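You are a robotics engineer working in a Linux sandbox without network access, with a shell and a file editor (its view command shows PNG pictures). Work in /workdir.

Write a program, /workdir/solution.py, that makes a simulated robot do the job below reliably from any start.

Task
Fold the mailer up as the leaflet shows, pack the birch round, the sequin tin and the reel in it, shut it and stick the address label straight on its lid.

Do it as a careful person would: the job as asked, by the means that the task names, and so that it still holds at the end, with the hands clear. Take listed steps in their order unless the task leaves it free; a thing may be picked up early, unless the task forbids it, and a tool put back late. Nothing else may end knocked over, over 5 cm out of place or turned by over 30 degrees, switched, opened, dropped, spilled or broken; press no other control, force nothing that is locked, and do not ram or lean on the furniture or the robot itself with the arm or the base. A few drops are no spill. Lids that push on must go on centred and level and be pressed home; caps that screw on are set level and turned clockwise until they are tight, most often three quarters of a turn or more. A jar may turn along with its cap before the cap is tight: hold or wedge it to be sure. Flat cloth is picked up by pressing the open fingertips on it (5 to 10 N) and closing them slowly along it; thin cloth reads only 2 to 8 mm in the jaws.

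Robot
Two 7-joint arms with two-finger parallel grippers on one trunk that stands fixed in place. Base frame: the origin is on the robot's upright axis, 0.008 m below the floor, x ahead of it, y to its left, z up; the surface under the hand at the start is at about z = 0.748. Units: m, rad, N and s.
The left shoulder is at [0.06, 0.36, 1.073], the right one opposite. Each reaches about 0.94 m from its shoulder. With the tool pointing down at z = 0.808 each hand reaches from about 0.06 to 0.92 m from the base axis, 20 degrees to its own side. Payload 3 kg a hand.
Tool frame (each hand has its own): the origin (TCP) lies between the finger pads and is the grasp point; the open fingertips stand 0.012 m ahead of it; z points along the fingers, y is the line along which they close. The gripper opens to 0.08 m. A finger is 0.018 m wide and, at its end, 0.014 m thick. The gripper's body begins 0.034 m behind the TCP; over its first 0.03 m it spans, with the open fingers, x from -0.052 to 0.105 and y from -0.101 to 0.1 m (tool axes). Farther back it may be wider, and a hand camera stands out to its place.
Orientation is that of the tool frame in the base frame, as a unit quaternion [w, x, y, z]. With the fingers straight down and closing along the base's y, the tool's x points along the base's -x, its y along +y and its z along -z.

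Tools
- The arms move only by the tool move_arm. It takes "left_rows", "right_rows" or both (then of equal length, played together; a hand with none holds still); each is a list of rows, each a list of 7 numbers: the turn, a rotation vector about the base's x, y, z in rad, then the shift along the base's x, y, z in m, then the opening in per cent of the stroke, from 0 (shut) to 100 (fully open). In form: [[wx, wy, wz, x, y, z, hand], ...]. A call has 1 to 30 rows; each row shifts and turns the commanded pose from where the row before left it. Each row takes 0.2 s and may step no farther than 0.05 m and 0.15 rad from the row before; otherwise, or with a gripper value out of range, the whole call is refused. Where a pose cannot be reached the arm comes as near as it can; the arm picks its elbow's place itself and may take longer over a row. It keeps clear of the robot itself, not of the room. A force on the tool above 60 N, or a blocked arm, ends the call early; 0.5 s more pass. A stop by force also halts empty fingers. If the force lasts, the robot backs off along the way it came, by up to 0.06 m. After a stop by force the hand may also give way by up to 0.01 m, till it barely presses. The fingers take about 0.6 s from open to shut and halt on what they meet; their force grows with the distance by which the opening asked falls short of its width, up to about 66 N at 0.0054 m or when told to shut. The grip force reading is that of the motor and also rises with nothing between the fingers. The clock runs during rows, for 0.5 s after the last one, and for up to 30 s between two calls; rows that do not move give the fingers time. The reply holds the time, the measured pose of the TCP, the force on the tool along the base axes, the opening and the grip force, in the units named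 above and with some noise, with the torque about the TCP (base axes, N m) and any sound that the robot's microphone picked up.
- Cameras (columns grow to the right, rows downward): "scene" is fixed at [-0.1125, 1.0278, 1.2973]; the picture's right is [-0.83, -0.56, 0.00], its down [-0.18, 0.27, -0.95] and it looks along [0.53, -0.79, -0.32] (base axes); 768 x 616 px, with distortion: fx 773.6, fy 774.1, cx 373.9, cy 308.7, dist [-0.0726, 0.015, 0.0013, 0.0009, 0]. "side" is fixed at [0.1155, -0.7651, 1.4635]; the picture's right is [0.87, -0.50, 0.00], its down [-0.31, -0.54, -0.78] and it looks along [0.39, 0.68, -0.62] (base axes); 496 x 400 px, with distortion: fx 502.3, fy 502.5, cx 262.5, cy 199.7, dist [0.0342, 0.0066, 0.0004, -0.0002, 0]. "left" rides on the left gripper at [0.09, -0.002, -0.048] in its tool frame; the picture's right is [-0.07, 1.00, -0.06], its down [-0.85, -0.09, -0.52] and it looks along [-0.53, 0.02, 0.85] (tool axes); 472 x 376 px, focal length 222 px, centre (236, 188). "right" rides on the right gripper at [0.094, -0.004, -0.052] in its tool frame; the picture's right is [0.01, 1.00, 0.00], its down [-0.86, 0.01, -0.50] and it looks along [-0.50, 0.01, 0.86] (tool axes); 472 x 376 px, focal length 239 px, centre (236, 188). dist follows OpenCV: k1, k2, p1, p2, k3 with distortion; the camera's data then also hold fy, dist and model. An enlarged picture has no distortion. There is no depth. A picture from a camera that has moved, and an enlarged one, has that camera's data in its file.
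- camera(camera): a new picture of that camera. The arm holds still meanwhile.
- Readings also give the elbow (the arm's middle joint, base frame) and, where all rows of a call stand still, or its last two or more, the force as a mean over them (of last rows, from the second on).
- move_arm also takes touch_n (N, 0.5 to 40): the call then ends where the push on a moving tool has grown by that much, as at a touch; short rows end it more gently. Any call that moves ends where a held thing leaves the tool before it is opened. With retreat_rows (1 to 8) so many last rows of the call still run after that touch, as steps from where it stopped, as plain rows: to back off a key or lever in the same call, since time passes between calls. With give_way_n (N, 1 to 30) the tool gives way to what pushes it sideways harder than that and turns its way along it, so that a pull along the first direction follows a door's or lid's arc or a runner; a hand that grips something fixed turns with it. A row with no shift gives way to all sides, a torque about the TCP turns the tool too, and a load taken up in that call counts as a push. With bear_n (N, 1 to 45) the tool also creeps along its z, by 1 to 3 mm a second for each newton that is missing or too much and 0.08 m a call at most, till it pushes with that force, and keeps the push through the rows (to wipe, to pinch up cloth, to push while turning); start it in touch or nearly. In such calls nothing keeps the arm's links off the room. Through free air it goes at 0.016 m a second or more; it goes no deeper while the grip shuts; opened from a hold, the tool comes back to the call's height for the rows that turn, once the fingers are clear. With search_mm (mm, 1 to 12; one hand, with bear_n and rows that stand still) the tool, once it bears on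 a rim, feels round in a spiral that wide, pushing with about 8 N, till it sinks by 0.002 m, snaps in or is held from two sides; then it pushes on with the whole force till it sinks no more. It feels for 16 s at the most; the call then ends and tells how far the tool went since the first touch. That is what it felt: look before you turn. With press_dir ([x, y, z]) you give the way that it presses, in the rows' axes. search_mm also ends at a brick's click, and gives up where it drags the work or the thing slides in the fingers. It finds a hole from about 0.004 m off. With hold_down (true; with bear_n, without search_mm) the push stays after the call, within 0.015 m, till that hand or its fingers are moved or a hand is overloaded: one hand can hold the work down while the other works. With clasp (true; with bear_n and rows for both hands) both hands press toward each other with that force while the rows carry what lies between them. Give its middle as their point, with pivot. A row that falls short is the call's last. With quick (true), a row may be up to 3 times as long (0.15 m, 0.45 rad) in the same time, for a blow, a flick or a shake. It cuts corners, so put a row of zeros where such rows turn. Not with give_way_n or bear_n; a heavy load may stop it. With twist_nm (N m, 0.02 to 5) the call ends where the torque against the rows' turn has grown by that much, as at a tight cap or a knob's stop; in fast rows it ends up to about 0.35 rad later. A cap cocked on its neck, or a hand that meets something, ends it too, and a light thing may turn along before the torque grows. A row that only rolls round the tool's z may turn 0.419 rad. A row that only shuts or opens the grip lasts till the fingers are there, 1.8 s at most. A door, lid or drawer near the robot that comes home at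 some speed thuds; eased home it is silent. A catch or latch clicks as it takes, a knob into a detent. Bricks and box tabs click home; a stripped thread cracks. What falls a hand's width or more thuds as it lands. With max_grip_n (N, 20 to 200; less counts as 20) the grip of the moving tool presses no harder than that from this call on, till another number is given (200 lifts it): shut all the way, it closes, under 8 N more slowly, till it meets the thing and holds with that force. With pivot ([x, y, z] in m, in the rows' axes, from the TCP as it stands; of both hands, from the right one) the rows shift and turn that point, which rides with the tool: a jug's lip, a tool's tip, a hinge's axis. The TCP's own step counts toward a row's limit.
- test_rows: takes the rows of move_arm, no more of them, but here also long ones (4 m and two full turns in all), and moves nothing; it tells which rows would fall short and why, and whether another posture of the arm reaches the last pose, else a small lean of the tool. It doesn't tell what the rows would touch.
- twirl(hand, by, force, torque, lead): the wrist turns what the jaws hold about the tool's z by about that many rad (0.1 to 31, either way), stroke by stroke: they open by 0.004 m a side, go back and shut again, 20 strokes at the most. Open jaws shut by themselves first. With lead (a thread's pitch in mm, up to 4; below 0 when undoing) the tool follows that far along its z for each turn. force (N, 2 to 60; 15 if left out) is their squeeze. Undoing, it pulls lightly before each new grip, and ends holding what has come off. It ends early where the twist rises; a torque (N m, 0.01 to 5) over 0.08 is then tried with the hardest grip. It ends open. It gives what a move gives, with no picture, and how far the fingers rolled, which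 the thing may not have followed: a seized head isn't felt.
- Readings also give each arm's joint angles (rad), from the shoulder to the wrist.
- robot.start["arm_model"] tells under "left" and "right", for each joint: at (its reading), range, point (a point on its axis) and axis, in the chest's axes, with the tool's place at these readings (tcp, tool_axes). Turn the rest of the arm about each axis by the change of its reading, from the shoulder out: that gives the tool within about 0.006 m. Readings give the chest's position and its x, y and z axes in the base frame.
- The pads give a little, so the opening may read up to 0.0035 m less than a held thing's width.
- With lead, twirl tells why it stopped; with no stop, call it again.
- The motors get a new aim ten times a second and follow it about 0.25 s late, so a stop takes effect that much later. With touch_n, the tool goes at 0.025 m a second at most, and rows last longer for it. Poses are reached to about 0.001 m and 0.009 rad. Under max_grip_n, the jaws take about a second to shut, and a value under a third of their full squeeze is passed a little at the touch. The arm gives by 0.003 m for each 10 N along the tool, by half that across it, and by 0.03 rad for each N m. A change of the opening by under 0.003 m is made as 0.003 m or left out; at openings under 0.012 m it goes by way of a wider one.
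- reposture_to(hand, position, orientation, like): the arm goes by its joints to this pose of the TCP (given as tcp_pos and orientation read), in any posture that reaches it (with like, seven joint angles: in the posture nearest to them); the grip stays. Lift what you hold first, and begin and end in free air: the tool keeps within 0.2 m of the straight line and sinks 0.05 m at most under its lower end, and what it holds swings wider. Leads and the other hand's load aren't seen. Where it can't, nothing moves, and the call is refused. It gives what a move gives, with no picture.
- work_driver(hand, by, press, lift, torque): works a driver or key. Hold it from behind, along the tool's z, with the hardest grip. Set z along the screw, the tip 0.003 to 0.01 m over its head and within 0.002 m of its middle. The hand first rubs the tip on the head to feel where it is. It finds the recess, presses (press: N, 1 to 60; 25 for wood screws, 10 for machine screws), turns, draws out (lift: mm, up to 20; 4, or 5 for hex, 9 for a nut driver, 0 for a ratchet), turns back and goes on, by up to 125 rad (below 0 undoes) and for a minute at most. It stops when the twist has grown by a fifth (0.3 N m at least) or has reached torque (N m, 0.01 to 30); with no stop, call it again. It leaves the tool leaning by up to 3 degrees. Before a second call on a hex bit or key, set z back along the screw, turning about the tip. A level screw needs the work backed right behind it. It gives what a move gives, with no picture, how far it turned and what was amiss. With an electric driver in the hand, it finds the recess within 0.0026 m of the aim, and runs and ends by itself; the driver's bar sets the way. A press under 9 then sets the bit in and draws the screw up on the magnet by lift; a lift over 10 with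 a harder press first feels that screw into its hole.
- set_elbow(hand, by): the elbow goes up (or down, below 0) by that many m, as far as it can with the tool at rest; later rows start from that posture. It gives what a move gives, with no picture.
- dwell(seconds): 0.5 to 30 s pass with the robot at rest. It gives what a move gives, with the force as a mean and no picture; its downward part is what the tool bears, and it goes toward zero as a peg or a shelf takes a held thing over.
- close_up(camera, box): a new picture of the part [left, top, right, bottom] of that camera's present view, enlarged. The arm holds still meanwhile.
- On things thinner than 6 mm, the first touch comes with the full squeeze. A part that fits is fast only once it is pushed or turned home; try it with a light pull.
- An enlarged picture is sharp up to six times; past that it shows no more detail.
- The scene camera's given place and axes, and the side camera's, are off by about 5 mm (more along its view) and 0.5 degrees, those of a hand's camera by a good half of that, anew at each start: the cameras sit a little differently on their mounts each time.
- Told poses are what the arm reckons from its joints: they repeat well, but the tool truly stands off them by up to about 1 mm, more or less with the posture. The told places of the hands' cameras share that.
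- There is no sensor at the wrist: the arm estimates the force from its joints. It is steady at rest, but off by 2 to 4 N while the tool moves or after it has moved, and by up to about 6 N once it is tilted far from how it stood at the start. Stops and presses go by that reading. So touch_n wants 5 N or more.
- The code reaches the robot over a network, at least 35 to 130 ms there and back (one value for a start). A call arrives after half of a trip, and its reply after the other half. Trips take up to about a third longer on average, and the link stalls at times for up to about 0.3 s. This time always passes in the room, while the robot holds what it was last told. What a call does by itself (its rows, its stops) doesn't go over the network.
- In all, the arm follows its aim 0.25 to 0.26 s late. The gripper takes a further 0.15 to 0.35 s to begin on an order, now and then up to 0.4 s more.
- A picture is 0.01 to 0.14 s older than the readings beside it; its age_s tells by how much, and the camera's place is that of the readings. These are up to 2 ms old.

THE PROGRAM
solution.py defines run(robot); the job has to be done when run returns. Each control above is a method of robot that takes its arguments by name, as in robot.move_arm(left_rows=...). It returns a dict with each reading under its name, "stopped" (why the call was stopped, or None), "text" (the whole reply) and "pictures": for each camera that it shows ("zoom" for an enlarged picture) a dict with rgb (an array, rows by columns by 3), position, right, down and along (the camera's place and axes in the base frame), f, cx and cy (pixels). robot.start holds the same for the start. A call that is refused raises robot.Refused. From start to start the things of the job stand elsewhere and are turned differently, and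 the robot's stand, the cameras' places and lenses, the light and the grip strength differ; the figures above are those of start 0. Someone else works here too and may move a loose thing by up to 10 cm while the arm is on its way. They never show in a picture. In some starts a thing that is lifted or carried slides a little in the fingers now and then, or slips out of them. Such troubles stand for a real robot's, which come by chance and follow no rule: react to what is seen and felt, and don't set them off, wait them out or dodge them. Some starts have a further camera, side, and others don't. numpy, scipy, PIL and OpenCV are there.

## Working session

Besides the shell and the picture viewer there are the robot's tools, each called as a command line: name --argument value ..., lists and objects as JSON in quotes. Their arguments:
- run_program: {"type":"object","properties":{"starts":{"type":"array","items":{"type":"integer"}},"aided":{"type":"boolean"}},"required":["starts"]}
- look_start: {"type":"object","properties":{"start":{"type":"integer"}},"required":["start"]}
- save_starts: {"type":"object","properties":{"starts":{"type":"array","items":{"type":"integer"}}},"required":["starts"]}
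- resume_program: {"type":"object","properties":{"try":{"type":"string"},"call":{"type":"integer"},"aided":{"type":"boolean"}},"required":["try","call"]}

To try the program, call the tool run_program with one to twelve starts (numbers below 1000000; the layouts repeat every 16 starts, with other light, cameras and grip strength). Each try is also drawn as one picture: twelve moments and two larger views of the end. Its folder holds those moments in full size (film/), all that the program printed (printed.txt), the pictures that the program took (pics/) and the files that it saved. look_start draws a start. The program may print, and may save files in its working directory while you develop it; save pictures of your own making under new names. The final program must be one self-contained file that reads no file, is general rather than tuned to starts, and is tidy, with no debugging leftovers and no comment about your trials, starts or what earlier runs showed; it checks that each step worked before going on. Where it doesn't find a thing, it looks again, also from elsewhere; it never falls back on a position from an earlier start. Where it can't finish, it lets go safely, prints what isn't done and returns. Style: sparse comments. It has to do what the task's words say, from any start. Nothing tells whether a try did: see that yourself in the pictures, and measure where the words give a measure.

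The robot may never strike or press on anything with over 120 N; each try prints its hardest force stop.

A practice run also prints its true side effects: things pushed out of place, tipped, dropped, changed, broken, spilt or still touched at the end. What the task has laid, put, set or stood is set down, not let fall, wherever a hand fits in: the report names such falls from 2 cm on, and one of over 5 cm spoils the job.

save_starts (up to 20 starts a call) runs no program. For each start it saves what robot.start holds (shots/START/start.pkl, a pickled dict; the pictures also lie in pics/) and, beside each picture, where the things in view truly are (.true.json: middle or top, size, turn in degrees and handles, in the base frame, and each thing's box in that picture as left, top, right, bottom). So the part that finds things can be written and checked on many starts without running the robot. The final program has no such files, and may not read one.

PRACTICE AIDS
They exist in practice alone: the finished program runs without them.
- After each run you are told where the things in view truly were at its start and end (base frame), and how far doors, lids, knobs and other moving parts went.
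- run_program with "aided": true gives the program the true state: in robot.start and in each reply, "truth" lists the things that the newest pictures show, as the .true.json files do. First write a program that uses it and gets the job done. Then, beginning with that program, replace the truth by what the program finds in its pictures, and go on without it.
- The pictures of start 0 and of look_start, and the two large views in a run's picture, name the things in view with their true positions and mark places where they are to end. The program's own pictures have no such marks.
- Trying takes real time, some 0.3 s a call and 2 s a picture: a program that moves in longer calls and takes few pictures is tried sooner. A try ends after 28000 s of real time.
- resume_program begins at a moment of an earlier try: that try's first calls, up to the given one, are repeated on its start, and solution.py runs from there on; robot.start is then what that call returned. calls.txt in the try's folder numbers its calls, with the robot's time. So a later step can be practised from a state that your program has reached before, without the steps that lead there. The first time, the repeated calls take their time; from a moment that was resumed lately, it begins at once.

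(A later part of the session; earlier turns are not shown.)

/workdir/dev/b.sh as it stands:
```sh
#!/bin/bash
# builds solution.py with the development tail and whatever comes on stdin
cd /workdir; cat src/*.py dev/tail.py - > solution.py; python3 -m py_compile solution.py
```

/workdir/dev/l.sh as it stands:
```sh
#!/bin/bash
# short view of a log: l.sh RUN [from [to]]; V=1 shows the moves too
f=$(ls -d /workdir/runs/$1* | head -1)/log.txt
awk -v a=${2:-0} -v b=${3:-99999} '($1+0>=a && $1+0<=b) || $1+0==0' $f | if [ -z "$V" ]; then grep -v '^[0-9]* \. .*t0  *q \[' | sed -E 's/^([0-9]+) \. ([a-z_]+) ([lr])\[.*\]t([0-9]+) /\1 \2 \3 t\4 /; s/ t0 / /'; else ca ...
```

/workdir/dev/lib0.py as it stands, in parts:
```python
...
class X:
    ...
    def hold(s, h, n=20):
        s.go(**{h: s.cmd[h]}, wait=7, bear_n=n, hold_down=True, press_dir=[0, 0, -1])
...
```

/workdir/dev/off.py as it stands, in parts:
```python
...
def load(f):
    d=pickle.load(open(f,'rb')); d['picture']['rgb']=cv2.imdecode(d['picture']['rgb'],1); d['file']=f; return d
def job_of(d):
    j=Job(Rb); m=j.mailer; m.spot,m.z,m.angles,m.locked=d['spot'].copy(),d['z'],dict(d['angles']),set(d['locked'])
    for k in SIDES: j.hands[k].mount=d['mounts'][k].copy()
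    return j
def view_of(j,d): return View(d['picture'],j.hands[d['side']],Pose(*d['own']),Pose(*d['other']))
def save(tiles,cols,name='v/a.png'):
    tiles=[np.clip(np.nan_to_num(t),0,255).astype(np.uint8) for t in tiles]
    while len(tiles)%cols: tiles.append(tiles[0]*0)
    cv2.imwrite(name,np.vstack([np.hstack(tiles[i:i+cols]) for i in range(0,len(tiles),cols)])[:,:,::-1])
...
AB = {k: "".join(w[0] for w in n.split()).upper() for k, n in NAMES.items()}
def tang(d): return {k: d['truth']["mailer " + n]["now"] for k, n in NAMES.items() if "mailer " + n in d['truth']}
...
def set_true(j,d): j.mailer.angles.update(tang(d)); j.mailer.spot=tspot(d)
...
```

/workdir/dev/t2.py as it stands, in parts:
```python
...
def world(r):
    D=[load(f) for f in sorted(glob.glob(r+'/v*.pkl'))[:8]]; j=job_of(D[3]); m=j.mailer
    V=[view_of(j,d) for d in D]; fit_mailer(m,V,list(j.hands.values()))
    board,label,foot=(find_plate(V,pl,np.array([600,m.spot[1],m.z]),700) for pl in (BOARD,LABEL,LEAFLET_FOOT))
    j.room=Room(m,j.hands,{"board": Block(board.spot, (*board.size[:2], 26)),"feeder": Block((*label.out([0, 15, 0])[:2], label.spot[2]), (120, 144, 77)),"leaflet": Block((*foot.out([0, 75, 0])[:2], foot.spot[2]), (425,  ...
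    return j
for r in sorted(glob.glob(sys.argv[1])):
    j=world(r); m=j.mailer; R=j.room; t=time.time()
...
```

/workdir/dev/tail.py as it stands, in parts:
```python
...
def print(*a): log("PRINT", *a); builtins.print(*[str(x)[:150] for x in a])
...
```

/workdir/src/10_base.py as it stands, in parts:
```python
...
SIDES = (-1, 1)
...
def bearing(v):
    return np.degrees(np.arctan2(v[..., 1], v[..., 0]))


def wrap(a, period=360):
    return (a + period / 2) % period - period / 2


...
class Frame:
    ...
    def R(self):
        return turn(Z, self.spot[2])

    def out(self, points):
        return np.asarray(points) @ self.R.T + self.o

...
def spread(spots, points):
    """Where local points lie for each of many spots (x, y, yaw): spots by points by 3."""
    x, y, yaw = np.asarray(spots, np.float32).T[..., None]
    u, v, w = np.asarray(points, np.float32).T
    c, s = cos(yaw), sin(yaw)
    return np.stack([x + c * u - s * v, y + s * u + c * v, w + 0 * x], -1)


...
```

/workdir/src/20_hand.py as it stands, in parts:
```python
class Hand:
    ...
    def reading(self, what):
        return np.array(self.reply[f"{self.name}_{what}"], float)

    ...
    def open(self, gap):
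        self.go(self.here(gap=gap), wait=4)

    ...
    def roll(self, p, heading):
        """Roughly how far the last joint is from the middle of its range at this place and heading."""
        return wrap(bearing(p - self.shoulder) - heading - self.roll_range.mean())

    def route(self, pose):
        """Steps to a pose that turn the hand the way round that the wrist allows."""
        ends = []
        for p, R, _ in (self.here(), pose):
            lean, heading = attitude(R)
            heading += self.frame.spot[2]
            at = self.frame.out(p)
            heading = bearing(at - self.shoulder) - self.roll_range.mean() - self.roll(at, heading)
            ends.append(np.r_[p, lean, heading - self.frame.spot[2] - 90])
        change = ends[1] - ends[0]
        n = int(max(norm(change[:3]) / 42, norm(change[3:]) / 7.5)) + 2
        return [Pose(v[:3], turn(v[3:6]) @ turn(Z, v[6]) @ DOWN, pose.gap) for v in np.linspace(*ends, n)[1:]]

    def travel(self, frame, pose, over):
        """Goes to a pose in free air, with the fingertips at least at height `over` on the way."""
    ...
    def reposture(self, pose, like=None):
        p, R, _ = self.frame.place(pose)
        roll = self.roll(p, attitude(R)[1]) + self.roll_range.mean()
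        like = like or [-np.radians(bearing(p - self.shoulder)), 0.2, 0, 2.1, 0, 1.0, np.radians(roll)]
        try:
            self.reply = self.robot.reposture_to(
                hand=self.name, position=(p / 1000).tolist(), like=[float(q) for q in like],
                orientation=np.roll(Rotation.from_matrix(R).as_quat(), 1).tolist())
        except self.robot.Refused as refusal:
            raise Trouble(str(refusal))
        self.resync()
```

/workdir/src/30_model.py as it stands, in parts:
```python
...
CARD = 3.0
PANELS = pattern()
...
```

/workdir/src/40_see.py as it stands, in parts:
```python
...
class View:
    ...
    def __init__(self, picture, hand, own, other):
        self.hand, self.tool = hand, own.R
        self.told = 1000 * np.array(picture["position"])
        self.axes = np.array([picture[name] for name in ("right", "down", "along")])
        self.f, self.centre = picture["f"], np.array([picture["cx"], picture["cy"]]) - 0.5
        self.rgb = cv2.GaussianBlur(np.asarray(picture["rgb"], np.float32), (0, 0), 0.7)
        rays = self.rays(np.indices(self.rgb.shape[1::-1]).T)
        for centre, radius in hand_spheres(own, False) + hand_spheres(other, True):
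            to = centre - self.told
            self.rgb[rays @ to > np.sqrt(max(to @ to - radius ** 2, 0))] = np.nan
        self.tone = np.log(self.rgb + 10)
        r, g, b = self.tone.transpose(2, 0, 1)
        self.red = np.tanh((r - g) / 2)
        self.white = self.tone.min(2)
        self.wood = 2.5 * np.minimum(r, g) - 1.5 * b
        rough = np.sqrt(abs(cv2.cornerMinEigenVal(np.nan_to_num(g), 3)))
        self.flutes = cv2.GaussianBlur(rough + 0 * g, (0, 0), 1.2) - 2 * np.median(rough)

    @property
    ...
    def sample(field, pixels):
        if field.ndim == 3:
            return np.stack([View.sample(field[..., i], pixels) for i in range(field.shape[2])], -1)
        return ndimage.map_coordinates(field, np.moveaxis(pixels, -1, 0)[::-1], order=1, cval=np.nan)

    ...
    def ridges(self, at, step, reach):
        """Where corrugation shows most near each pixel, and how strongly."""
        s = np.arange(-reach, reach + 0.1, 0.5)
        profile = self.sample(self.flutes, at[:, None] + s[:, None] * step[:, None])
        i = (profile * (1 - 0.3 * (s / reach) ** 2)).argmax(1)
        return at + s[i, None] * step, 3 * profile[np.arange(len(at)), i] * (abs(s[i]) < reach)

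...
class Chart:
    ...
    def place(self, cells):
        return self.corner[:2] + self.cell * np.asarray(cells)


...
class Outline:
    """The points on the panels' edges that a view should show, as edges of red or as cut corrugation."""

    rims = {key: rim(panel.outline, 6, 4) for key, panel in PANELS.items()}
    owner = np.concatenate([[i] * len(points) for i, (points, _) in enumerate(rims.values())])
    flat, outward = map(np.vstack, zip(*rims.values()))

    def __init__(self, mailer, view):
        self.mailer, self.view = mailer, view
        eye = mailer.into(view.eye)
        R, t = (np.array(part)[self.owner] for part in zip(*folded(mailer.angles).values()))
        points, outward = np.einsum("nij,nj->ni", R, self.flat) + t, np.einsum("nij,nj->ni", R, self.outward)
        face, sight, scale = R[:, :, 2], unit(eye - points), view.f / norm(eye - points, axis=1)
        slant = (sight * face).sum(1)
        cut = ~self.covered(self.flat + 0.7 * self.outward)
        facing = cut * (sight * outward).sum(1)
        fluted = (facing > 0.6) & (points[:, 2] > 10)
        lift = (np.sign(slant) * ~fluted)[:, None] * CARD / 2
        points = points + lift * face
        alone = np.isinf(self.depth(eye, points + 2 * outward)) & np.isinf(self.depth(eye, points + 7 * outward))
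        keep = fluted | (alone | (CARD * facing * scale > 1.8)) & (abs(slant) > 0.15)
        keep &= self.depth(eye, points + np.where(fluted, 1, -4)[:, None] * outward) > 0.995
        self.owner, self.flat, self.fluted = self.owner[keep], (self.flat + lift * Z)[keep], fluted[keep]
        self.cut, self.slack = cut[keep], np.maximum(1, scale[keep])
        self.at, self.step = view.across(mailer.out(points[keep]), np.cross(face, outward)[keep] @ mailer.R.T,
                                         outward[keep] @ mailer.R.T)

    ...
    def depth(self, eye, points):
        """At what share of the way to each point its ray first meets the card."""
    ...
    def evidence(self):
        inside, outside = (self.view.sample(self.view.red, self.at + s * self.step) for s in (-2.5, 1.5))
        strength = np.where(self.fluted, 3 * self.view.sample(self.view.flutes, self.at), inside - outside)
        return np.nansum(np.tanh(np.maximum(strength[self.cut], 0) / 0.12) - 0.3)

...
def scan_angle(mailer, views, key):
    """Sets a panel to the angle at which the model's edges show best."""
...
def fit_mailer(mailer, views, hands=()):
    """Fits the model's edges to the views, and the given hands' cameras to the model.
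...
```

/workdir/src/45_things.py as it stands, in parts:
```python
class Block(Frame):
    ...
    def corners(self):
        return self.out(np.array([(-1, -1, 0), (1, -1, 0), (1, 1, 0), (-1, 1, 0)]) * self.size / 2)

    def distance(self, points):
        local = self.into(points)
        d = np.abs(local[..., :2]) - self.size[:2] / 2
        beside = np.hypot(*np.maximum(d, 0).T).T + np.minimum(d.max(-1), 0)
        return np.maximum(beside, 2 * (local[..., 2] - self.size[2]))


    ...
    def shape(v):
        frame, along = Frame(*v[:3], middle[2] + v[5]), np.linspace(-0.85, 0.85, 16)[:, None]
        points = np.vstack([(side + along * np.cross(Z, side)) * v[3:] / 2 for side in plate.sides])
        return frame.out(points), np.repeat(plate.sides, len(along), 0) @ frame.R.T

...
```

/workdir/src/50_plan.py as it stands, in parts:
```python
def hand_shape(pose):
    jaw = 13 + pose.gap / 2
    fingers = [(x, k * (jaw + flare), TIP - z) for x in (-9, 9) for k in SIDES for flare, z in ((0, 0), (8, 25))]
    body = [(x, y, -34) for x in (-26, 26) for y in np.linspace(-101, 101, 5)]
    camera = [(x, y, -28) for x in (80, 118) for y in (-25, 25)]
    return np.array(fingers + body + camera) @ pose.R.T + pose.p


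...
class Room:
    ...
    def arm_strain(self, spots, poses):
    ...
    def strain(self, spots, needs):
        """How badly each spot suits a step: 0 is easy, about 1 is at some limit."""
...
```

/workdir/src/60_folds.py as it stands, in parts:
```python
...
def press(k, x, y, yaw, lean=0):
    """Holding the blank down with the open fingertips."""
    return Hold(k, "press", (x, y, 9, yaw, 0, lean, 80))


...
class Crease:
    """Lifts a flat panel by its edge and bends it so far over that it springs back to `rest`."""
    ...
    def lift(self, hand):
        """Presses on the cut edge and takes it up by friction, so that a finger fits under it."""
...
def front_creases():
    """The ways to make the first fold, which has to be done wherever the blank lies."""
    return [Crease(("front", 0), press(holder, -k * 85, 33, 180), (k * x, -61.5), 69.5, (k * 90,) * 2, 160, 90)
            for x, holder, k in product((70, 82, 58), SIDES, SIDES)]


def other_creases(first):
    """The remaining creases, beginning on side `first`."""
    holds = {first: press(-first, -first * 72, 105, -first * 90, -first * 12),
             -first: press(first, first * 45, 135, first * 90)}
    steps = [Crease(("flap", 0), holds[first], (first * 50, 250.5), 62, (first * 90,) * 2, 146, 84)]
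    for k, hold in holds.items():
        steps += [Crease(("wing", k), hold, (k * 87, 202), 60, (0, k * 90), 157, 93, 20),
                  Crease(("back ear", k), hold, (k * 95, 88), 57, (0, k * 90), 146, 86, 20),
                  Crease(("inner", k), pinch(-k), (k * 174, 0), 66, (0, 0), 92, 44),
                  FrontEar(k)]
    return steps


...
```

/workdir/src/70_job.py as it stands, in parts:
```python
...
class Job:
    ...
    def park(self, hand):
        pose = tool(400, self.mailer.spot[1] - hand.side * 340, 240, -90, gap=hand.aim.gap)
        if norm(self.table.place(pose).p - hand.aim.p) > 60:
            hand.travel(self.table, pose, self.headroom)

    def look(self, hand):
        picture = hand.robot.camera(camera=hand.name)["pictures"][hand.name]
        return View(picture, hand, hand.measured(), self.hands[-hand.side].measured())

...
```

```bash
cd /workdir && python3 - <<'EOF'
s=open('src/20_hand.py').read()
s=s.replace("return wrap(bearing(p - self.shoulder) - heading - self.roll_range.mean())","return wrap(self.side * (bearing(p - self.shoulder) - heading) - self.roll_range.mean())")
s=s.replace("heading = bearing(at - self.shoulder) - self.roll_range.mean() - self.roll(at, heading)","heading = bearing(at - self.shoulder) - self.side * (self.roll_range.mean() + self.roll(at, heading))")
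s=s.replace("[-np.radians(bearing(p - self.shoulder)), 0.2, 0, 2.1, 0, 1.0, np.radians(roll)]","[self.side * np.radians(bearing(p - self.shoulder)), 0, 0, 2.3, 0, 1.0, np.radians(roll)]")
open('src/20_hand.py','w').write(s)
s=open('src/70_job.py').read()
s=s.replace('''            hand.travel(self.table, pose, self.headroom)

    def look(''','''            hand.travel(self.table, pose, self.headroom)
            if abs(hand.reading("joint angles")[2]) > 0.5:
                hand.reposture(pose)

    def look(''')
open('src/70_job.py','w').write(s)
s=open('src/40_see.py').read()
s=s.replace("""        self.flutes = cv2.GaussianBlur(rough + 0 * g, (0, 0), 1.2) - 2 * np.median(rough)
""","""        line = cv2.morphologyEx(np.nan_to_num(self.red), cv2.MORPH_BLACKHAT, np.ones((7, 7)))
        self.cuts = cv2.GaussianBlur(3 * rough + 2 * line + 0 * g, (0, 0), 1.0)
        self.cuts -= 1.5 * np.nanmedian(self.cuts)
""")
s=s.replace("self.sample(self.flutes,","self.sample(self.cuts,").replace("3 * profile[np.arange","profile[np.arange").replace("3 * self.view.sample(self.view.flutes,","self.view.sample(self.view.cuts,")
s=s.replace("Where corrugation shows most","Where a cut edge of the card shows most").replace("as edges of red or as cut corrugation","as borders of red or as brown lines")
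a=s.index("        fluted = (facing"); b=s.index("        keep = fluted")
s=s[:a]+'''        lift = np.sign(slant)[:, None] * CARD / 2
        alone = np.all([np.isinf(self.depth(eye, points + lift * face + d * outward)) for d in (2, 7)], 0)
        corrugated = abs(self.outward[:, 1]) > 0.5
        fluted = (facing > 0.6) & (points[:, 2] > 10) & (corrugated | ~alone)
        lift[fluted] = 0
        points = points + lift * face
'''+s[b:]
s=s.replace('fluted','brown')
open('src/40_see.py','w').write(s)
EOF
cat > dev/t3.py <<'EOF'
# scan of every seen panel from a wrong guess, on the views after a crease
exec(open('dev/off.py').read())
for f in sorted(glob.glob(sys.argv[1]+'/v*.pkl')):
    d=load(f)
    if d['who'][-2:]!=['crease','sight']: continue
    j=job_of(d); v=view_of(j,d); m=j.mailer; set_true(j,d); q=fit_mailer(m,[v]); A=tang(d); o=''
    for k,a in A.items():
        if abs(a)>15:
            keep=m.angles[k]; m.angles[k]=a-25; scan_angle(m,[v],k); o+=f' {AB[k]}{m.angles[k]-a:+.0f}'; m.angles[k]=keep
    print(f[-7:-4],round(q,2),o)
EOF
python3 dev/t3.py 'runs/057*'; python3 dev/t2.py 'runs/05[45]*'
```

```text
045 0.83  FW-0 LFE-2 RFE-26
073 0.69  FW-12 TF+1 LFE-4 RFE-26
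102 0.66  FW+0 TF+2 LFE+4 RFE-18 RLW+1
115 0.83  FW+0 TF-2 LFE-2 RFE+0 RBE+0 RLW-1
123 0.86  FW+0 TF-0 LFE-4 RFE+2 RBE+1 RLW-1
131 0.85  FW+0 TF-0 LFE-4 RFE+2 RBE+1 RLW-1
158 0.82  FW-2 TF-2 LFE-4 RFE+2 RBE+0 RLW-1
166 0.81  FW+0 TF-0 LFE-4 RFE+2 RBE+0 RLW-1
186 0.76  FW+0 TF-0 LFE-26 RFE+0 RBE-34 RLW+1 RIW-5
195 0.78  FW-2 TF+4 LFE-26 RFE-0 RBE+3 RLW-25 RIW-1
216 0.8  FW+2 TF-0 LFE-26 LLW-1 RFE-4 RBE-25 RLW-25 RIW-25
229 0.78  FW+0 TF-2 LFE+2 LBE+1 LLW-1 RFE+2 RBE-25 RLW-25 RIW-25
237 0.85  FW+0 TF+0 LFE+2 LBE+0 LLW-1 RFE+2 RBE-25 RLW-25 RIW-11
245 0.8  FW+0 TF+0 LFE+0 LBE+0 LLW-1 RFE+8 RBE-25 RLW-25 RIW-11
runs/054_start7 front -82.0 holder 1 7.3 | fl0 0.2 [ 410 -150  -65] w2.4/2.4 | wi1 0.2 | ba1 0.2 | in1 0.2 | fr1 0.4 | wi-1 0.0 [ 410 -150  -90] w0.0/0.0 | ba-1 0.0 | in-1 0.0 | fr-1 0.0 | side-1 0.0 [ 450 -180  -90] w0.0/0.0 | side2 0.0 [460 -90 -90] w0.0/0.0 | lid1 0.0 [ 470 -130  -90] w0.0/0.0 35
runs/055_start0 front -82.0 holder 1 1.2 | fl0 0.2 [ 420 -100  -90] w0.3/0.3 | wi1 0.1 | ba1 0.1 | in1 0.0 [ 440 -110 -100] w0.1/0.1 | fr1 0.0 | wi-1 0.0 | ba-1 0.0 | in-1 0.0 [ 430 -120  -85] w0.0/0.0 | fr-1 0.0 | side-1 0.0 [ 480 -130  -90] w0.0/0.0 | side2 0.0 [480 -20 -90] w0.0/0.0 | lid1 0.0 [490 -90 -90] w0.0/0.0 39
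runs/055_start12 front 70.0 holder -1 5.4 | fl0 0.0 [410 100 -85] w5.4/5.4 | wi-1 0.0 | ba-1 0.0 | in-1 0.0 | fr-1 0.0 | wi1 0.0 [430 150 -95] w0.0/0.0 | ba1 0.0 | in1 0.0 | fr1 0.0 | side-1 0.0 | side2 0.0 [ 480  160 -100] w0.0/0.0 | lid1 0.0 [510 -30 -95] w0.0/2.4 35
runs/055_start15 front 70.0 holder -1 0.0 | fl0 0.2 [510  30 -65] w0.0/0.0 | wi-1 0.2 | ba-1 0.2 | in-1 0.2 | fr-1 0.2 | wi1 0.0 [500  40 -90] w0.0/0.0 | ba1 0.0 | in1 0.0 | fr1 0.0 | side1 0.0 [520 100 -85] w0.0/0.0 | side2 0.0 [550  50 -95] w0.0/0.0 | lid1 0.2 [ 560    0 -115] w0.0/0.0 26
runs/055_start2 front -70.0 holder 1 0.0 | fl0 0.1 [ 390  -40 -105] w0.0/0.0 | wi1 0.1 | ba1 0.1 | in1 0.1 | fr1 0.1 | wi-1 0.1 | ba-1 0.1 | in-1 0.3 | fr-1 0.1 | side-1 0.0 [460 -40 -90] w0.0/0.0 | side2 0.0 [470   0 -90] w0.0/0.0 | lid-1 0.0 38
runs/055_start5 front 82.0 holder 1 2.5 | fl0 0.9 [470 110 -50] w0.0/0.0 | wi-1 0.0 [480 100 -90] w0.1/0.1 | ba-1 0.0 | in-1 0.0 | fr-1 0.0 | wi1 0.0 [470 140 -85] w0.0/0.0 | ba1 0.0 | in1 0.0 | fr1 0.0 | side1 0.0 [530 170 -90] w0.0/0.0 | side2 0.0 [510 110 -90] w0.0/0.0 | lid-1 0.0 [540 130 -85] w0.0/0.0 28
runs/055_start6 front 70.0 holder -1 0.0 | fl0 1.5 [ 570 -140  -50] w0.3/0.3 | wi-1 0.1 [ 560 -120  -75] w0.1/0.1 | ba-1 0.1 | in-1 0.1 | fr-1 0.1 | wi1 0.2 | ba1 0.1 | in1 0.0 [ 560  -50 -100] w0.0/0.0 | fr1 0.0 | side-1 0.1 [ 580 -120 -110] w0.0/0.0 | side2 0.0 [590 -20 -90] w0.0/0.0 | lid1 0.3 [ 580 -250  -95] w0.0/0.9 20
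```

```bash
cd /workdir && cat > dev/t4.py <<'EOF'
# map of the first crease and the parts of its strain
src=open('dev/t2.py').read(); exec(src[:src.index('for r in sorted')])
T=[]
for r in sys.argv[1:]:
    j=world(r); m=j.mailer; R=j.room
    fs=sorted(front_creases(),key=lambda s:R.strain(m.spot,s.needs)[0])
    for f in fs[:3]:
        n=f.needs; sp=m.spot[None]
        print(r,f.hinge[0],f.hold,'tot',R.strain(m.spot,n),'arm',R.arm_strain(sp,n.poses),[R.arm_strain(sp,[p])[0].round(1) for p in n.poses],{k:(b.distance(m.out(m.shape())).min().round(),[b.distance(m.out(hand_shape(p))).min().round() for _,p in n.poses]) for k,b in R.blocks.items()}.__repr__().replace('np.float64',''))
    im=np.full((480,640,3),255,np.uint8); P=lambda p:(int(320-(p[1]-m.spot[1])/2),int(540-p[0]/2))
    for b in R.blocks.values(): cv2.polylines(im,[np.array([P(p) for p in b.corners()])],True,(0,0,0))
    for k,pn in PANELS.items(): cv2.polylines(im,[np.array([P(p) for p in m.out(pn.outline)])],True,(220,0,0))
    for k,p in fs[0].needs.poses[:2]+fs[0].needs.poses[-1:]:
        for q in m.out(hand_shape(p)): cv2.circle(im,P(q),2,(0,160,0) if k<0 else (0,0,255),-1)
        cv2.line(im,P(m.out(p.p)),P(j.hands[k].shoulder),(0,160,0) if k<0 else (0,0,255))
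    T.append(im[:,70:570])
save(T,3)
EOF
python3 dev/t4.py runs/054_start7 runs/055_start12 runs/055_start5 | sed 's/np.float64//g; s/np.float32//g'
```

```text
runs/054_start7 -82.0 Hold(side=1, kind='press', place=(85, 33, 9, 180, 0, 0, 80)) tot [7.3] arm [4.9] [(1.1), (0.0), (0.0), (0.0)] {'board': ((1416.0), [(1434.0), (1416.0), (1534.0), (1461.0)]), 'feeder': ((1314.0), [(1332.0), (1314.0), (1432.0), (1359.0)]), 'leaflet': ((938.0), [(956.0), (938.0), (1056.0), (983.0)])}
runs/054_start7 -70.0 Hold(side=1, kind='press', place=(85, 33, 9, 180, 0, 0, 80)) tot [9.8] arm [7.4] [(1.1), (0.0), (0.0), (0.0)] {'board': ((1416.0), [(1434.0), (1416.0), (1534.0), (1461.0)]), 'feeder': ((1314.0), [(1332.0), (1314.0), (1432.0), (1359.0)]), 'leaflet': ((938.0), [(956.0), (938.0), (1056.0), (983.0)])}
runs/054_start7 -58.0 Hold(side=1, kind='press', place=(85, 33, 9, 180, 0, 0, 80)) tot [13.] arm [10.6] [(1.1), (0.0), (0.0), (0.0)] {'board': ((1416.0), [(1434.0), (1416.0), (1534.0), (1461.0)]), 'feeder': ((1314.0), [(1332.0), (1314.0), (1432.0), (1359.0)]), 'leaflet': ((938.0), [(956.0), (938.0), (1056.0), (983.0)])}
runs/055_start12 70.0 Hold(side=-1, kind='press', place=(-85, 33, 9, 180, 0, 0, 80)) tot [5.4] arm [0.] [(0.0), (0.0), (0.0), (0.0)] {'board': ((1417.0), [(1435.0), (1417.0), (1535.0), (1462.0)]), 'feeder': ((1315.0), [(1333.0), (1315.0), (1433.0), (1360.0)]), 'leaflet': ((939.0), [(957.0), (939.0), (1057.0), (984.0)])}
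runs/055_start12 -70.0 Hold(side=1, kind='press', place=(85, 33, 9, 180, 0, 0, 80)) tot [5.4] arm [0.] [(0.0), (0.0), (0.0), (0.0)] {'board': ((1417.0), [(1435.0), (1417.0), (1535.0), (1462.0)]), 'feeder': ((1315.0), [(1333.0), (1315.0), (1433.0), (1360.0)]), 'leaflet': ((939.0), [(957.0), (939.0), (1057.0), (984.0)])}
runs/055_start12 82.0 Hold(side=-1, kind='press', place=(-85, 33, 9, 180, 0, 0, 80)) tot [5.4] arm [0.] [(0.0), (0.0), (0.0), (0.0)] {'board': ((1417.0), [(1435.0), (1417.0), (1535.0), (1462.0)]), 'feeder': ((1315.0), [(1333.0), (1315.0), (1433.0), (1360.0)]), 'leaflet': ((939.0), [(957.0), (939.0), (1057.0), (984.0)])}
runs/055_start5 82.0 Hold(side=1, kind='press', place=(-85, 33, 9, 180, 0, 0, 80)) tot [2.5] arm [2.5] [(2.2), (0.0), (0.0), (0.0)] {'board': ((1451.0), [(1469.0), (1451.0), (1569.0), (1496.0)]), 'feeder': ((1349.0), [(1367.0), (1349.0), (1467.0), (1394.0)]), 'leaflet': ((973.0), [(991.0), (973.0), (1091.0), (1018.0)])}
runs/055_start5 70.0 Hold(side=1, kind='press', place=(-85, 33, 9, 180, 0, 0, 80)) tot [2.8] arm [2.8] [(2.2), (0.0), (0.0), (0.0)] {'board': ((1451.0), [(1469.0), (1451.0), (1569.0), (1496.0)]), 'feeder': ((1349.0), [(1367.0), (1349.0), (1467.0), (1394.0)]), 'leaflet': ((973.0), [(991.0), (973.0), (1091.0), (1018.0)])}
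runs/055_start5 58.0 Hold(side=1, kind='press', place=(-85, 33, 9, 180, 0, 0, 80)) tot [3.4] arm [3.4] [(2.2), (0.0), (0.0), (0.0)] {'board': ((1451.0), [(1469.0), (1451.0), (1569.0), (1496.0)]), 'feeder': ((1349.0), [(1367.0), (1349.0), (1467.0), (1394.0)]), 'leaflet': ((973.0), [(991.0), (973.0), (1091.0), (1018.0)])}
```

View /workdir/v/a.png

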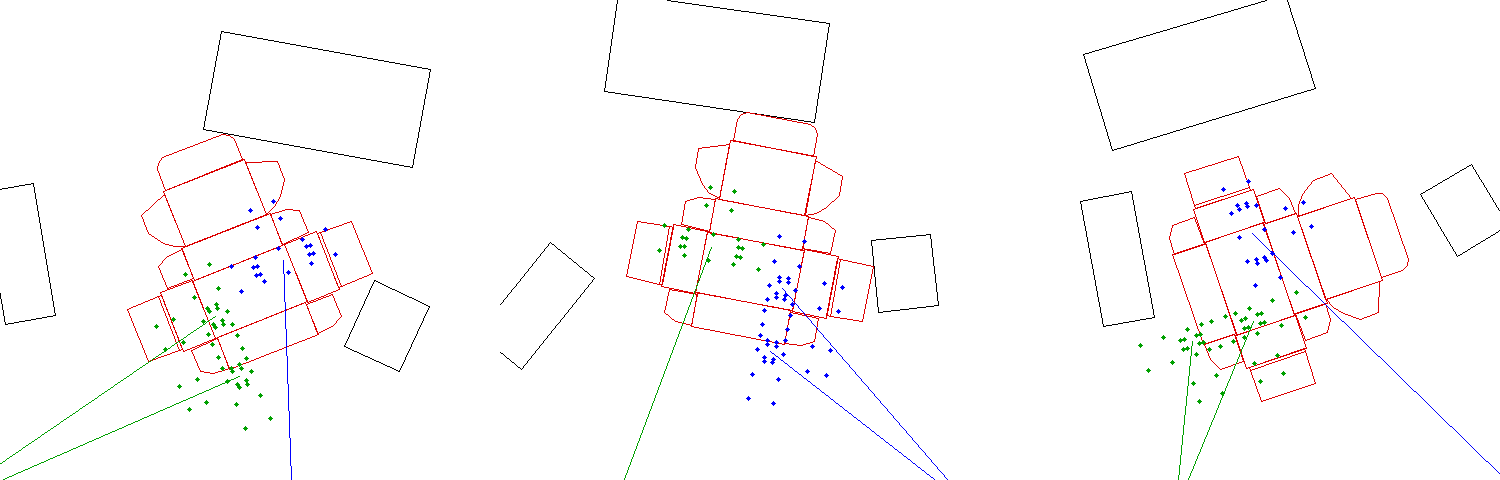

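```bash
cd /workdir && python3 - <<'EOF'
s=open('src/60_folds.py').read()
a=s.index('    return [Crease(("front", 0), press'); b=s.index('def other_creases')
s=s[:a]+'''    places = ((85, 33, 180), (115, 33, 180), (55, 33, 180), (85, 100, 90), (40, 100, 90))
    return [Crease(("front", 0), press(holder, -k * u, v, -k * yaw), (k * x, -61.5), 69.5, (k * 90,) * 2, 160, 90)
            for (u, v, yaw), x, holder, k in product(places, (70, 82, 58), SIDES, SIDES) if u + x >= 110 + 20 * (v < 50)]


'''+s[b:]
open('src/60_folds.py','w').write(s)
EOF
cat > dev/t4.py <<'EOF'
src=open('dev/t2.py').read(); exec(src[:src.index('for r in sorted')])
for r in sys.argv[1:]:
    j=world(r); m=j.mailer; R=j.room; seen=set()
    for f in sorted(front_creases(),key=lambda s:R.strain(m.spot,s.needs)[0]):
        n=f.needs; sp=m.spot[None]; key=(np.sign(f.hinge[0]),f.hold.side,f.hold.place[1]); t=R.strain(m.spot,n)[0]
        if key in seen or t>12: continue
        seen.add(key)
        print(r[-7:],f.hinge[0],f.hold.side,f.hold.place[:4],f'tot {t:.1f} arm',R.arm_strain(sp,n.poses),np.array([R.arm_strain(sp,[p])[0] for p in n.poses]),np.array([min(b.distance(spread(sp,hand_shape(p))).min() for _,p in n.poses) for k,b in R.blocks.items()]))
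EOF
python3 dev/t4.py runs/054_start7 runs/055_start0 runs/055_start5
```

```text
_start7 -82.0 1 (115, 33, 9, 180) tot 5.3 arm [2.9] [1.4 0.  0.  0. ] [202.1  82.8 100.1]
_start7 -82.0 1 (85, 100, 9, 90) tot 8.6 arm [6.2] [0. 0. 0. 0.] [202.1 140.6  73. ]
_start0 -70.0 1 (85, 100, 9, 90) tot 0.0 arm [0.] [0. 0. 0. 0.] [ 88.7 190.8 134.9]
_start0 -82.0 1 (85, 33, 9, 180) tot 1.2 arm [1.2] [0. 0. 0. 0.] [100.5 240.8 122.9]
_start0 70.0 1 (-115, 33, 9, -180) tot 3.8 arm [0.] [0. 0. 0. 0.] [ -4.2 242.  104.7]
_start0 70.0 1 (-85, 100, 9, -90) tot 3.8 arm [0.] [0. 0. 0. 0.] [ -4.2 191.8 115. ]
_start5 70.0 1 (-40, 100, 9, -90) tot 0.0 arm [0.] [0. 0. 0. 0.] [ 40.  175.6 163.8]
_start5 -70.0 1 (40, 100, 9, 90) tot 0.1 arm [0.] [0. 0. 0. 0.] [ 21.4 184.6 137.7]
_start5 82.0 1 (-55, 33, 9, -180) tot 1.8 arm [1.8] [0.5 0.  0.  0. ] [ 45.4 225.8 167.9]
_start5 -82.0 1 (55, 33, 9, 180) tot 2.5 arm [1.1] [0. 0. 0. 0.] [ 19.7 236.8 125.7]
```

```bash
cd /workdir && sed -i 's/(115, 33, 180), (55, 33, 180), /(120, 45, 162), /; s/ if u + x >= 110 + 20 \* (v < 50)\]/]/; s/(70, 82, 58), SIDES/(70, 82), SIDES/' src/60_folds.py && dev/b.sh </dev/null
```

```text
(no output)
```

run_program --starts '[10]' --aided true

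```text
start 10: the program ran to its end; ended at 792 s after 307 calls; force stops 0; side effects: none; picture: runs/058_start10/film.png
truly, at the start (base frame, m): mailer middle [0.479, -0.068, 0.743], turned -87.0 degrees; birch round middle [0.449, 0.339, 0.758], turned 166.0 degrees; mailer inside top [0.483, -0.068, 0.745], turned -87.0 degrees; sequin tin middle [0.525, 0.308, 0.758], turned 34.0 degrees; reel middle [0.572, 0.235, 0.759], turned 80.0 degrees; address label middle [0.481, -0.391, 0.817], turned -106.0 degrees; mailer right outer wall middle [0.486, -0.201, 0.743], turned to 0.0 degrees (shut 90.0, open 0.0); mailer right wall top middle [0.489, -0.238, 0.743], turned to 0.0 degrees (shut 90.0, open 0.0); mailer right inner wall middle [0.491, -0.276, 0.743], turned to 0.0 degrees (shut 90.0, open 0.0); mailer right back ear middle [0.58, -0.185, 0.743], turned to 0.0 degrees (shut 90.0, open 0.0); label feeder middle [0.506, -0.399, 0.779], turned -106.0 degrees; mailer right front ear middle [0.391, -0.196, 0.743], turned to -0.0 degrees (shut 90.0, open 0.0); mailer back wall middle [0.575, -0.062, 0.743], turned to -0.0 degrees (shut 90.0, open 0.0); mailer right lid wing middle [0.676, -0.169, 0.743], turned to 0.0 degrees (shut 90.0, open 0.0); goods board middle [0.512, 0.303, 0.746], turned -132.0 degrees; mailer front wall middle [0.383, -0.073, 0.743], turned to 0.0 degrees (shut 90.0, open 0.0)
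truly, at the end (base frame, m): mailer middle [0.46, 0.052, 0.743], turned -90.0 degrees; birch round middle [0.449, 0.339, 0.758], turned 166.0 degrees; mailer inside top [0.464, 0.052, 0.745], turned -90.0 degrees; sequin tin middle [0.525, 0.308, 0.758], turned 34.0 degrees; reel middle [0.572, 0.235, 0.759], turned 80.0 degrees; address label middle [0.481, -0.391, 0.817], turned -106.0 degrees; label feeder middle [0.506, -0.399, 0.779], turned -106.0 degrees; goods board middle [0.512, 0.303, 0.746], turned -132.0 degrees; mailer right wall top middle [0.46, -0.043, 0.812], turned to 88.2 degrees (shut 90.0, open 0.0); mailer left wall top middle [0.459, 0.147, 0.812], turned to 88.0 degrees (shut 90.0, open 0.0); mailer right front ear middle [0.426, -0.043, 0.776], turned to 89.5 degrees (shut 90.0, open 0.0); mailer right outer wall middle [0.46, -0.047, 0.778], turned to 89.6 degrees (shut 90.0, open 0.0); mailer left front ear middle [0.426, 0.147, 0.776], turned to 89.5 degrees (shut 90.0, open 0.0); mailer left outer wall middle [0.459, 0.151, 0.778], turned to 89.6 degrees (shut 90.0, open 0.0); mailer right inner wall middle [0.46, -0.039, 0.778], turned to 91.2 degrees (shut 90.0, open 0.0); mailer right lid wing middle [0.462, -0.034, 0.784], turned to 92.4 degrees (shut 90.0, open 0.0)
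truly, parts that move: mailer right outer wall turns from 90 (shut) to 0 (open) degrees: 0 at the start, 0 to 90.5 on the way, 89.6 at the end; mailer right wall top turns from 90 (shut) to 0 (open) degrees: 0 at the start, 0 to 89.4 on the way, 88.2 at the end; mailer right inner wall turns from 90 (shut) to 0 (open) degrees: 0 at the start, 0 to 136.2 on the way, 91.2 at the end; mailer right back ear turns from 90 (shut) to 0 (open) degrees: 0 at the start, 0 to 143.1 on the way, 89.6 at the end; mailer right front ear turns from 90 (shut) to 0 (open) degrees: -0 at the start, -62.7 to 141.2 on the way, 89.5 at the end; mailer back wall turns from 90 (shut) to 0 (open) degrees: -0 at the start, -0.1 to 90.5 on the way, 90.5 at the end; mailer right lid wing turns from 90 (shut) to 0 (open) degrees: 0 at the start, 0 to 155.7 on the way, 92.4 at the end; mailer front wall turns from 90 (shut) to 0 (open) degrees: 0 at the start, 0 to 156.3 on the way, 89.9 at the end
```

```bash
cd /workdir; dev/l.sh 058 | grep -v " lift \| fold \| way \|stay$" | awk '!(/ fit / && NF<=7)' | tail -70
```

```text
45 fit 0.74 err [1.1 2.2 0.1] LFE:0/-34
45 spot [450. -70. -65.] 0.27 
45 spot [420. -70. -115.] 0.22 
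45 == creasing the flap cpu 10
45 spot [420. -70. -115.] 0.22 
50 fit 0.77 err [-1.1 -0.8 0.7] LFE:0/-34
54 slide l FW=90
58 fit 0.77 err [-0. -0.2 0.2] LFE:0/-34
63 fit 0.72 err [1.2 -0. 0.1] LFE:0/-34
73 fit 0.72 err [1.9 0.1 -0.6] LFE:0/-34
73 == creasing the wing cpu 14
73 spot [400. -20. -95.] 0.01 
78 fit 0.56 err [0.7 0.1 -0.4] LFE:0/-34
86 fit 0.82 err [0.4 -0.5 -0.2] LFE:0/-34
102 == creasing the back ear cpu 18
115 fit 0.76 err [0.5 -0.4 0. ] 
115 == creasing the inner cpu 21
121 fit 0.51 err [-0.2 -0.2 -0.1] LFE:0/-34
126 fit 0.86 err [0.5 -0.6 0. ] LFE:0/-34
136 fit 0.85 err [0.8 -0.2 -0. ] LFE:0/-34
136 == creasing the front ear cpu 24
137 travel r ROW=0
138 fit 0.78 err [0.6 -0.8 0.2] LFE:0/-34 RFE:-37/-34
144 fit 0.73 err [0.6 -0.2 -0.1] LFE:0/-34
144 == creasing the wing cpu 28
165 == creasing the back ear cpu 32
178 == creasing the inner cpu 35
184 fit 0.59 err [0.3 0.6 -0.2] LFE:0/-34
199 fit 0.69 err [-0.2 0.3 -0.3] LFE:0/-34
199 == creasing the front ear cpu 39
200 travel l LOW=1
201 fit 0.73 err [0.3 1.4 -0.6] LFE:0/-34
207 spot [450. -10. -90.] 0.00 
207 spot [500. 10. -70.] 0.14 
207 == locking the first side wall cpu 47
207 spot [450. -10. -90.] 0.00 
223 first_side r t1 BW=84 L=-78
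225 first_side r t1 BW=88 L=-63
235 roll l LFE=87 LOW=66 LWT=10 LIW=85
237 roll l LFE=84 LOW=31 LWT=1 LIW=49
238 roll l LFE=90 LBE=90 LOW=90 LWT=5 LIW=64
239 roll l LOW=80 LIW=77
240 roll l L=-66 LOW=90 LWT=32 LIW=132
241 lock l LWT=56 LIW=123
242 lock l RLW=90
243 lock l LWT=84 LIW=97 heard: click, click
245 lock l BW=90 LWT=89 LIW=91
247 fit 0.62 err [-0.4 -4.1 -0.5] LOW:86/90
248 open r t2
249 rise r L=-46 TF=80
251 == locking the second side wall cpu 51
251 spot [460. 50. -90.] 0.01 
265 roll r RFE=88 RBE=88 ROW=69 RWT=10 RIW=81
267 roll r RFE=85 ROW=33 RWT=1 RIW=46
268 roll r RFE=90 ROW=90 RWT=6 RIW=62
269 roll r ROW=85 RIW=71
270 roll r ROW=90 RWT=24 RIW=136
271 lock r RWT=55 RIW=124
273 lock r RWT=89 RIW=91 heard: click, click
277 spot [470. 0. -85.] 0.01 
279 rise l RLW=92
285 fit 0.81 err [0.5 -0.5 -0.2] TF:84/80
290 fit 0.87 err [0.1 0.3 0.1] L:-48/-45
293 shut l L=35 TF=85
294 shut l L=51 TF=114
295 shut l L=66 TF=109
296 shut l L=83 TF=96
297 shut l L=92 TF=88
299 fit 0.82 err [-0.8 0.4 0.1] TF:82/88
307 end cpu 60
```

```bash
cd /workdir && for r in 050 051; do f=runs/${r}_start10; ls $f; sed -n '/^def main\|^def run/,$p' $f/solution.py | tail -22; tail -n 22 $f/printed.txt | cut -c1-230; done
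```

```text
calls.txt
film
film.png
log.txt
pics
printed.txt
solution.py
def run(robot):
    x=X(robot,o=[0.481,-0.391,0.742],yaw=-106); P=x.P; R=['right']; L=['left']; h='right'
    def sh(t):
        l=x.T['address label']; log(x.robot.n,t,x.tip(h),x.r['right_wrist_force'],x.r['right_gripper_width'],x.r['right_joint angles'],x.F.T@(np.array(l['centre'])-x.o)*1e3,l['yaw'],l['tilt'],l['foot_top_z'])
    x.go(left=[x.rel('left',z=60),x.rel('left',x=-350,y=-100,z=60)])
    x.go(right=[x.rel(h,z=60),P(0,0,220,90,g=40)]); x.pic('right'); sh('look')
    T=35; s=11
    W=lambda y,z,g,t=T: P(0,y,z,90,rx=t,g=g,off=(0,g/2,12))
    y,z=-57+s*S(T),75-s*C(T)
    x.go(right=[W(-90,160,50,0),W(y-15,110,50)],step=20); sh('tilt')
    x.go(right=[W(y-15,z,50),W(y-1,z,50)],step=5); x.zoom('scene',0,-30,80,220); sh('at')
    x.go(right=[W(y,z,g) for g in range(47,13,-3)],wait=2); x.zoom('scene',0,-30,80,220); sh('half')
    x.go(right=[W(y,z,0)],step=3,wait=5,max_grip_n=30); x.zoom('scene',0,-30,80,220); sh('shut')
    x.go(right=[W(y+5,z+30,0)],step=5); x.zoom('scene',0,-30,80,220); sh('up1')
    x.go(right=[W(y+20,z+70,0)],step=5); x.zoom('scene',0,-30,100,220); sh('up2')
    x.go(right=[W(y+30,z+150,0)],step=8); x.zoom('scene',0,0,160,260); sh('up3'); x.pic('right')
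calls.txt
film
film.png
log.txt
pics
printed.txt
solution.py
def run(robot):
    x=X(robot,o=[0.438,0.041,0.742],yaw=-87); P=x.P; R=['right']; L=['left']; h='right'; x.cmd[h][2]=0
    def sh(t):
        x.zoom('scene',20,0,95,240); l=x.T['address label']; log(x.robot.n,t,x.tip(h),x.r['right_wrist_force'],x.r['right_gripper_width'],x.r['right_joint angles'],x.F.T@(np.array(l['centre'])-x.o)*1e3,l['yaw'],l['tilt'],l['foot_top_z'],x.T['mailer']['centre'])
    T=35; W=lambda y,z,g=0,t=T: P(20,y,z,90,rx=t,g=g,off=(0,g/2,12))
    x.go(right=[W(14,215)],step=15,wait=5)
    x.go(right=[W(14,172)],step=6,wait=4); sh('above')
    x.go(right=[W(14,167)]+[W(58-r*C(a),72+r*S(a),0,t) for a,r,t in ((55,105,40),(45,105,45),(35,104.5,45))],step=4,wait=2); sh('35')
    x.go(right=[W(58-r*C(a),72+r*S(a),0,t) for a,r,t in ((25,104,45),(15,103,45),(7,101,45))],step=4,wait=2); sh('7')
    x.go(right=[W(-42,84,g,45) for g in range(4,41,4)],wait=3); sh('open')
    x.go(right=[W(-60,84,40,45)],step=3,wait=3); sh('back')
    x.go(right=[W(-90,84,40,45)],step=3,wait=3); sh('back')
    x.go(right=[W(-90,150,40,45)],step=10,wait=3); sh('up')
```

```bash
cd /workdir && for r in 050 051; do grep -v "^ *\.\|^$" runs/${r}_start10/log.txt | cut -c1-200 | tr -s ' ' | tail -12; done; python3 - <<'EOF'
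import glob,cv2,numpy as np
fs=[f for r in('050','051') for f in sorted(glob.glob(f'/workdir/runs/{r}_start10/pics/*.png')) if '/000_' not in f]
T=[cv2.resize(cv2.imread(f),(300,240)) for f in fs][:15]
while len(T)%5: T.append(T[0]*0)
cv2.imwrite('/workdir/v/a.png',np.vstack([np.hstack(T[i:i+5]) for i in range(0,len(T),5)]))
EOF
```

```text
3 look [ 0.3 -0.2 220.8] [0.1, 0.9, -0.9] 0.0404 [-0.246, -0.239, 0.176, 2.608, 0.059, 0.768, -1.408] [ 0. 0. 75.] -106.0 0 [0.816, 0.818]
4 tilt [ -0.6 -45.6 124.6] [0.2, -0.8, -1.1] 0.0504 [1.04, -0.278, -1.272, 2.813, -2.293, 0.33, 0.641] [ 0. 0. 75.] -106.0 0 [0.816, 0.818]
7 at [ -0.7 -31.5 80.5] [0.3, 0.7, -1.2] 0.0504 [1.644, -0.349, -1.876, 2.742, -2.431, 0.449, 0.737] [ 0. 0. 75.] -106.0 0 [0.816, 0.818]
 STOP stopped in row 14 (right hand): the held thing left the tool; the commanded pose is now the measured one
9 half [ 0.3 -45.1 74.1] [-0.8, -1.2, 0.4] 0.014 [1.611, -0.37, -1.84, 2.793, -2.496, 0.524, 0.798] [ 0. 0. 76.] -106.0 0 [0.817, 0.82]
11 shut [ 0.1 -49. 72.3] [2.7, -3.3, 24.9] 0.0088 [1.609, -0.375, -1.841, 2.8, -2.496, 0.525, 0.796] [ 0. 0. 76.] -106.0 0 [0.816, 0.819]
13 up1 [ 0.1 -41.9 97.8] [7.0, -1.6, 1.2] 0.0008 [1.44, -0.241, -1.639, 2.777, -2.431, 0.38, 0.819] [ 0.5 5.4 89. ] -106.0 0 [0.817, 0.844]
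15 up2 [ 0.9 -30.1 136.3] [1.2, 1.5, -0.8] 0.0 [0.967, -0.232, -1.201, 2.77, -2.244, 0.267, 0.614] [ 1.1 10.7 108. ] -106.0 36 [0.817, 0.883]
17 up3 [ 0.4 -20.5 216.7] [2.3, 0.1, -1.2] 0.0 [0.569, -0.517, -0.834, 2.871, -1.627, 0.351, -0.093] [ 0.1 3.2 171. ] -106.0 63 [0.863, 0.963]
5 above [ 19.6 14.3 174.2] [2.2, 1.6, -0.9] 0.0 [1.07, 0.14, -0.288, 2.395, -1.213, 0.386, 0.26] [ 20. 38. 128.] -87.0 63 [0.82, 0.92] [0.438, 0.041, 0.743]
7 35 [ 19.6 -27.7 133.3] [2.4, 0.5, -0.2] 0.0 [1.255, 0.19, -0.353, 2.447, -1.653, 0.511, 0.81] [ 20.8 13.9 104. ] -87.0 35 [0.813, 0.88] [0.438, 0.041, 0.743]
9 7 [ 20.4 -43.2 89.5] [0.9, -4.8, 9.5] 0.0 [1.262, 0.297, -0.319, 2.433, -1.763, 0.529, 1.0] [21.3 4.9 81. ] -87.0 3 [0.811, 0.836] [0.438, 0.041, 0.743]
11 open [ 19.9 -27.7 98.8] [2.7, -0.1, -2.7] 0.04 [1.239, 0.291, -0.33, 2.412, -1.728, 0.504, 0.925] [20.4 7.9 80. ] -87.0 2 [0.812, 0.832] [0.442, 0.041, 0.743]
13 back [ 20.1 -45.5 98.7] [3.4, 1.2, -0.7] 0.04 [1.257, 0.265, -0.312, 2.447, -1.714, 0.531, 0.939] [20.3 4.9 70. ] -87.0 2 [0.811, 0.814] [0.442, 0.041, 0.743]
15 back [ 20.6 -75.6 99. ] [2.8, 0.2, -1.0] 0.04 [1.286, 0.225, -0.279, 2.505, -1.684, 0.574, 0.958] [20.3 4.9 70. ] -87.0 2 [0.811, 0.814] [0.442, 0.041, 0.743]
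17 up [ 20.7 -76.2 164.8] [3.7, 0.3, -1.4] 0.04 [1.276, 0.026, -0.265, 2.564, -1.52, 0.616, 0.721] [20.3 4.9 70. ] -87.0 2 [0.811, 0.814] [0.442, 0.041, 0.743]
```

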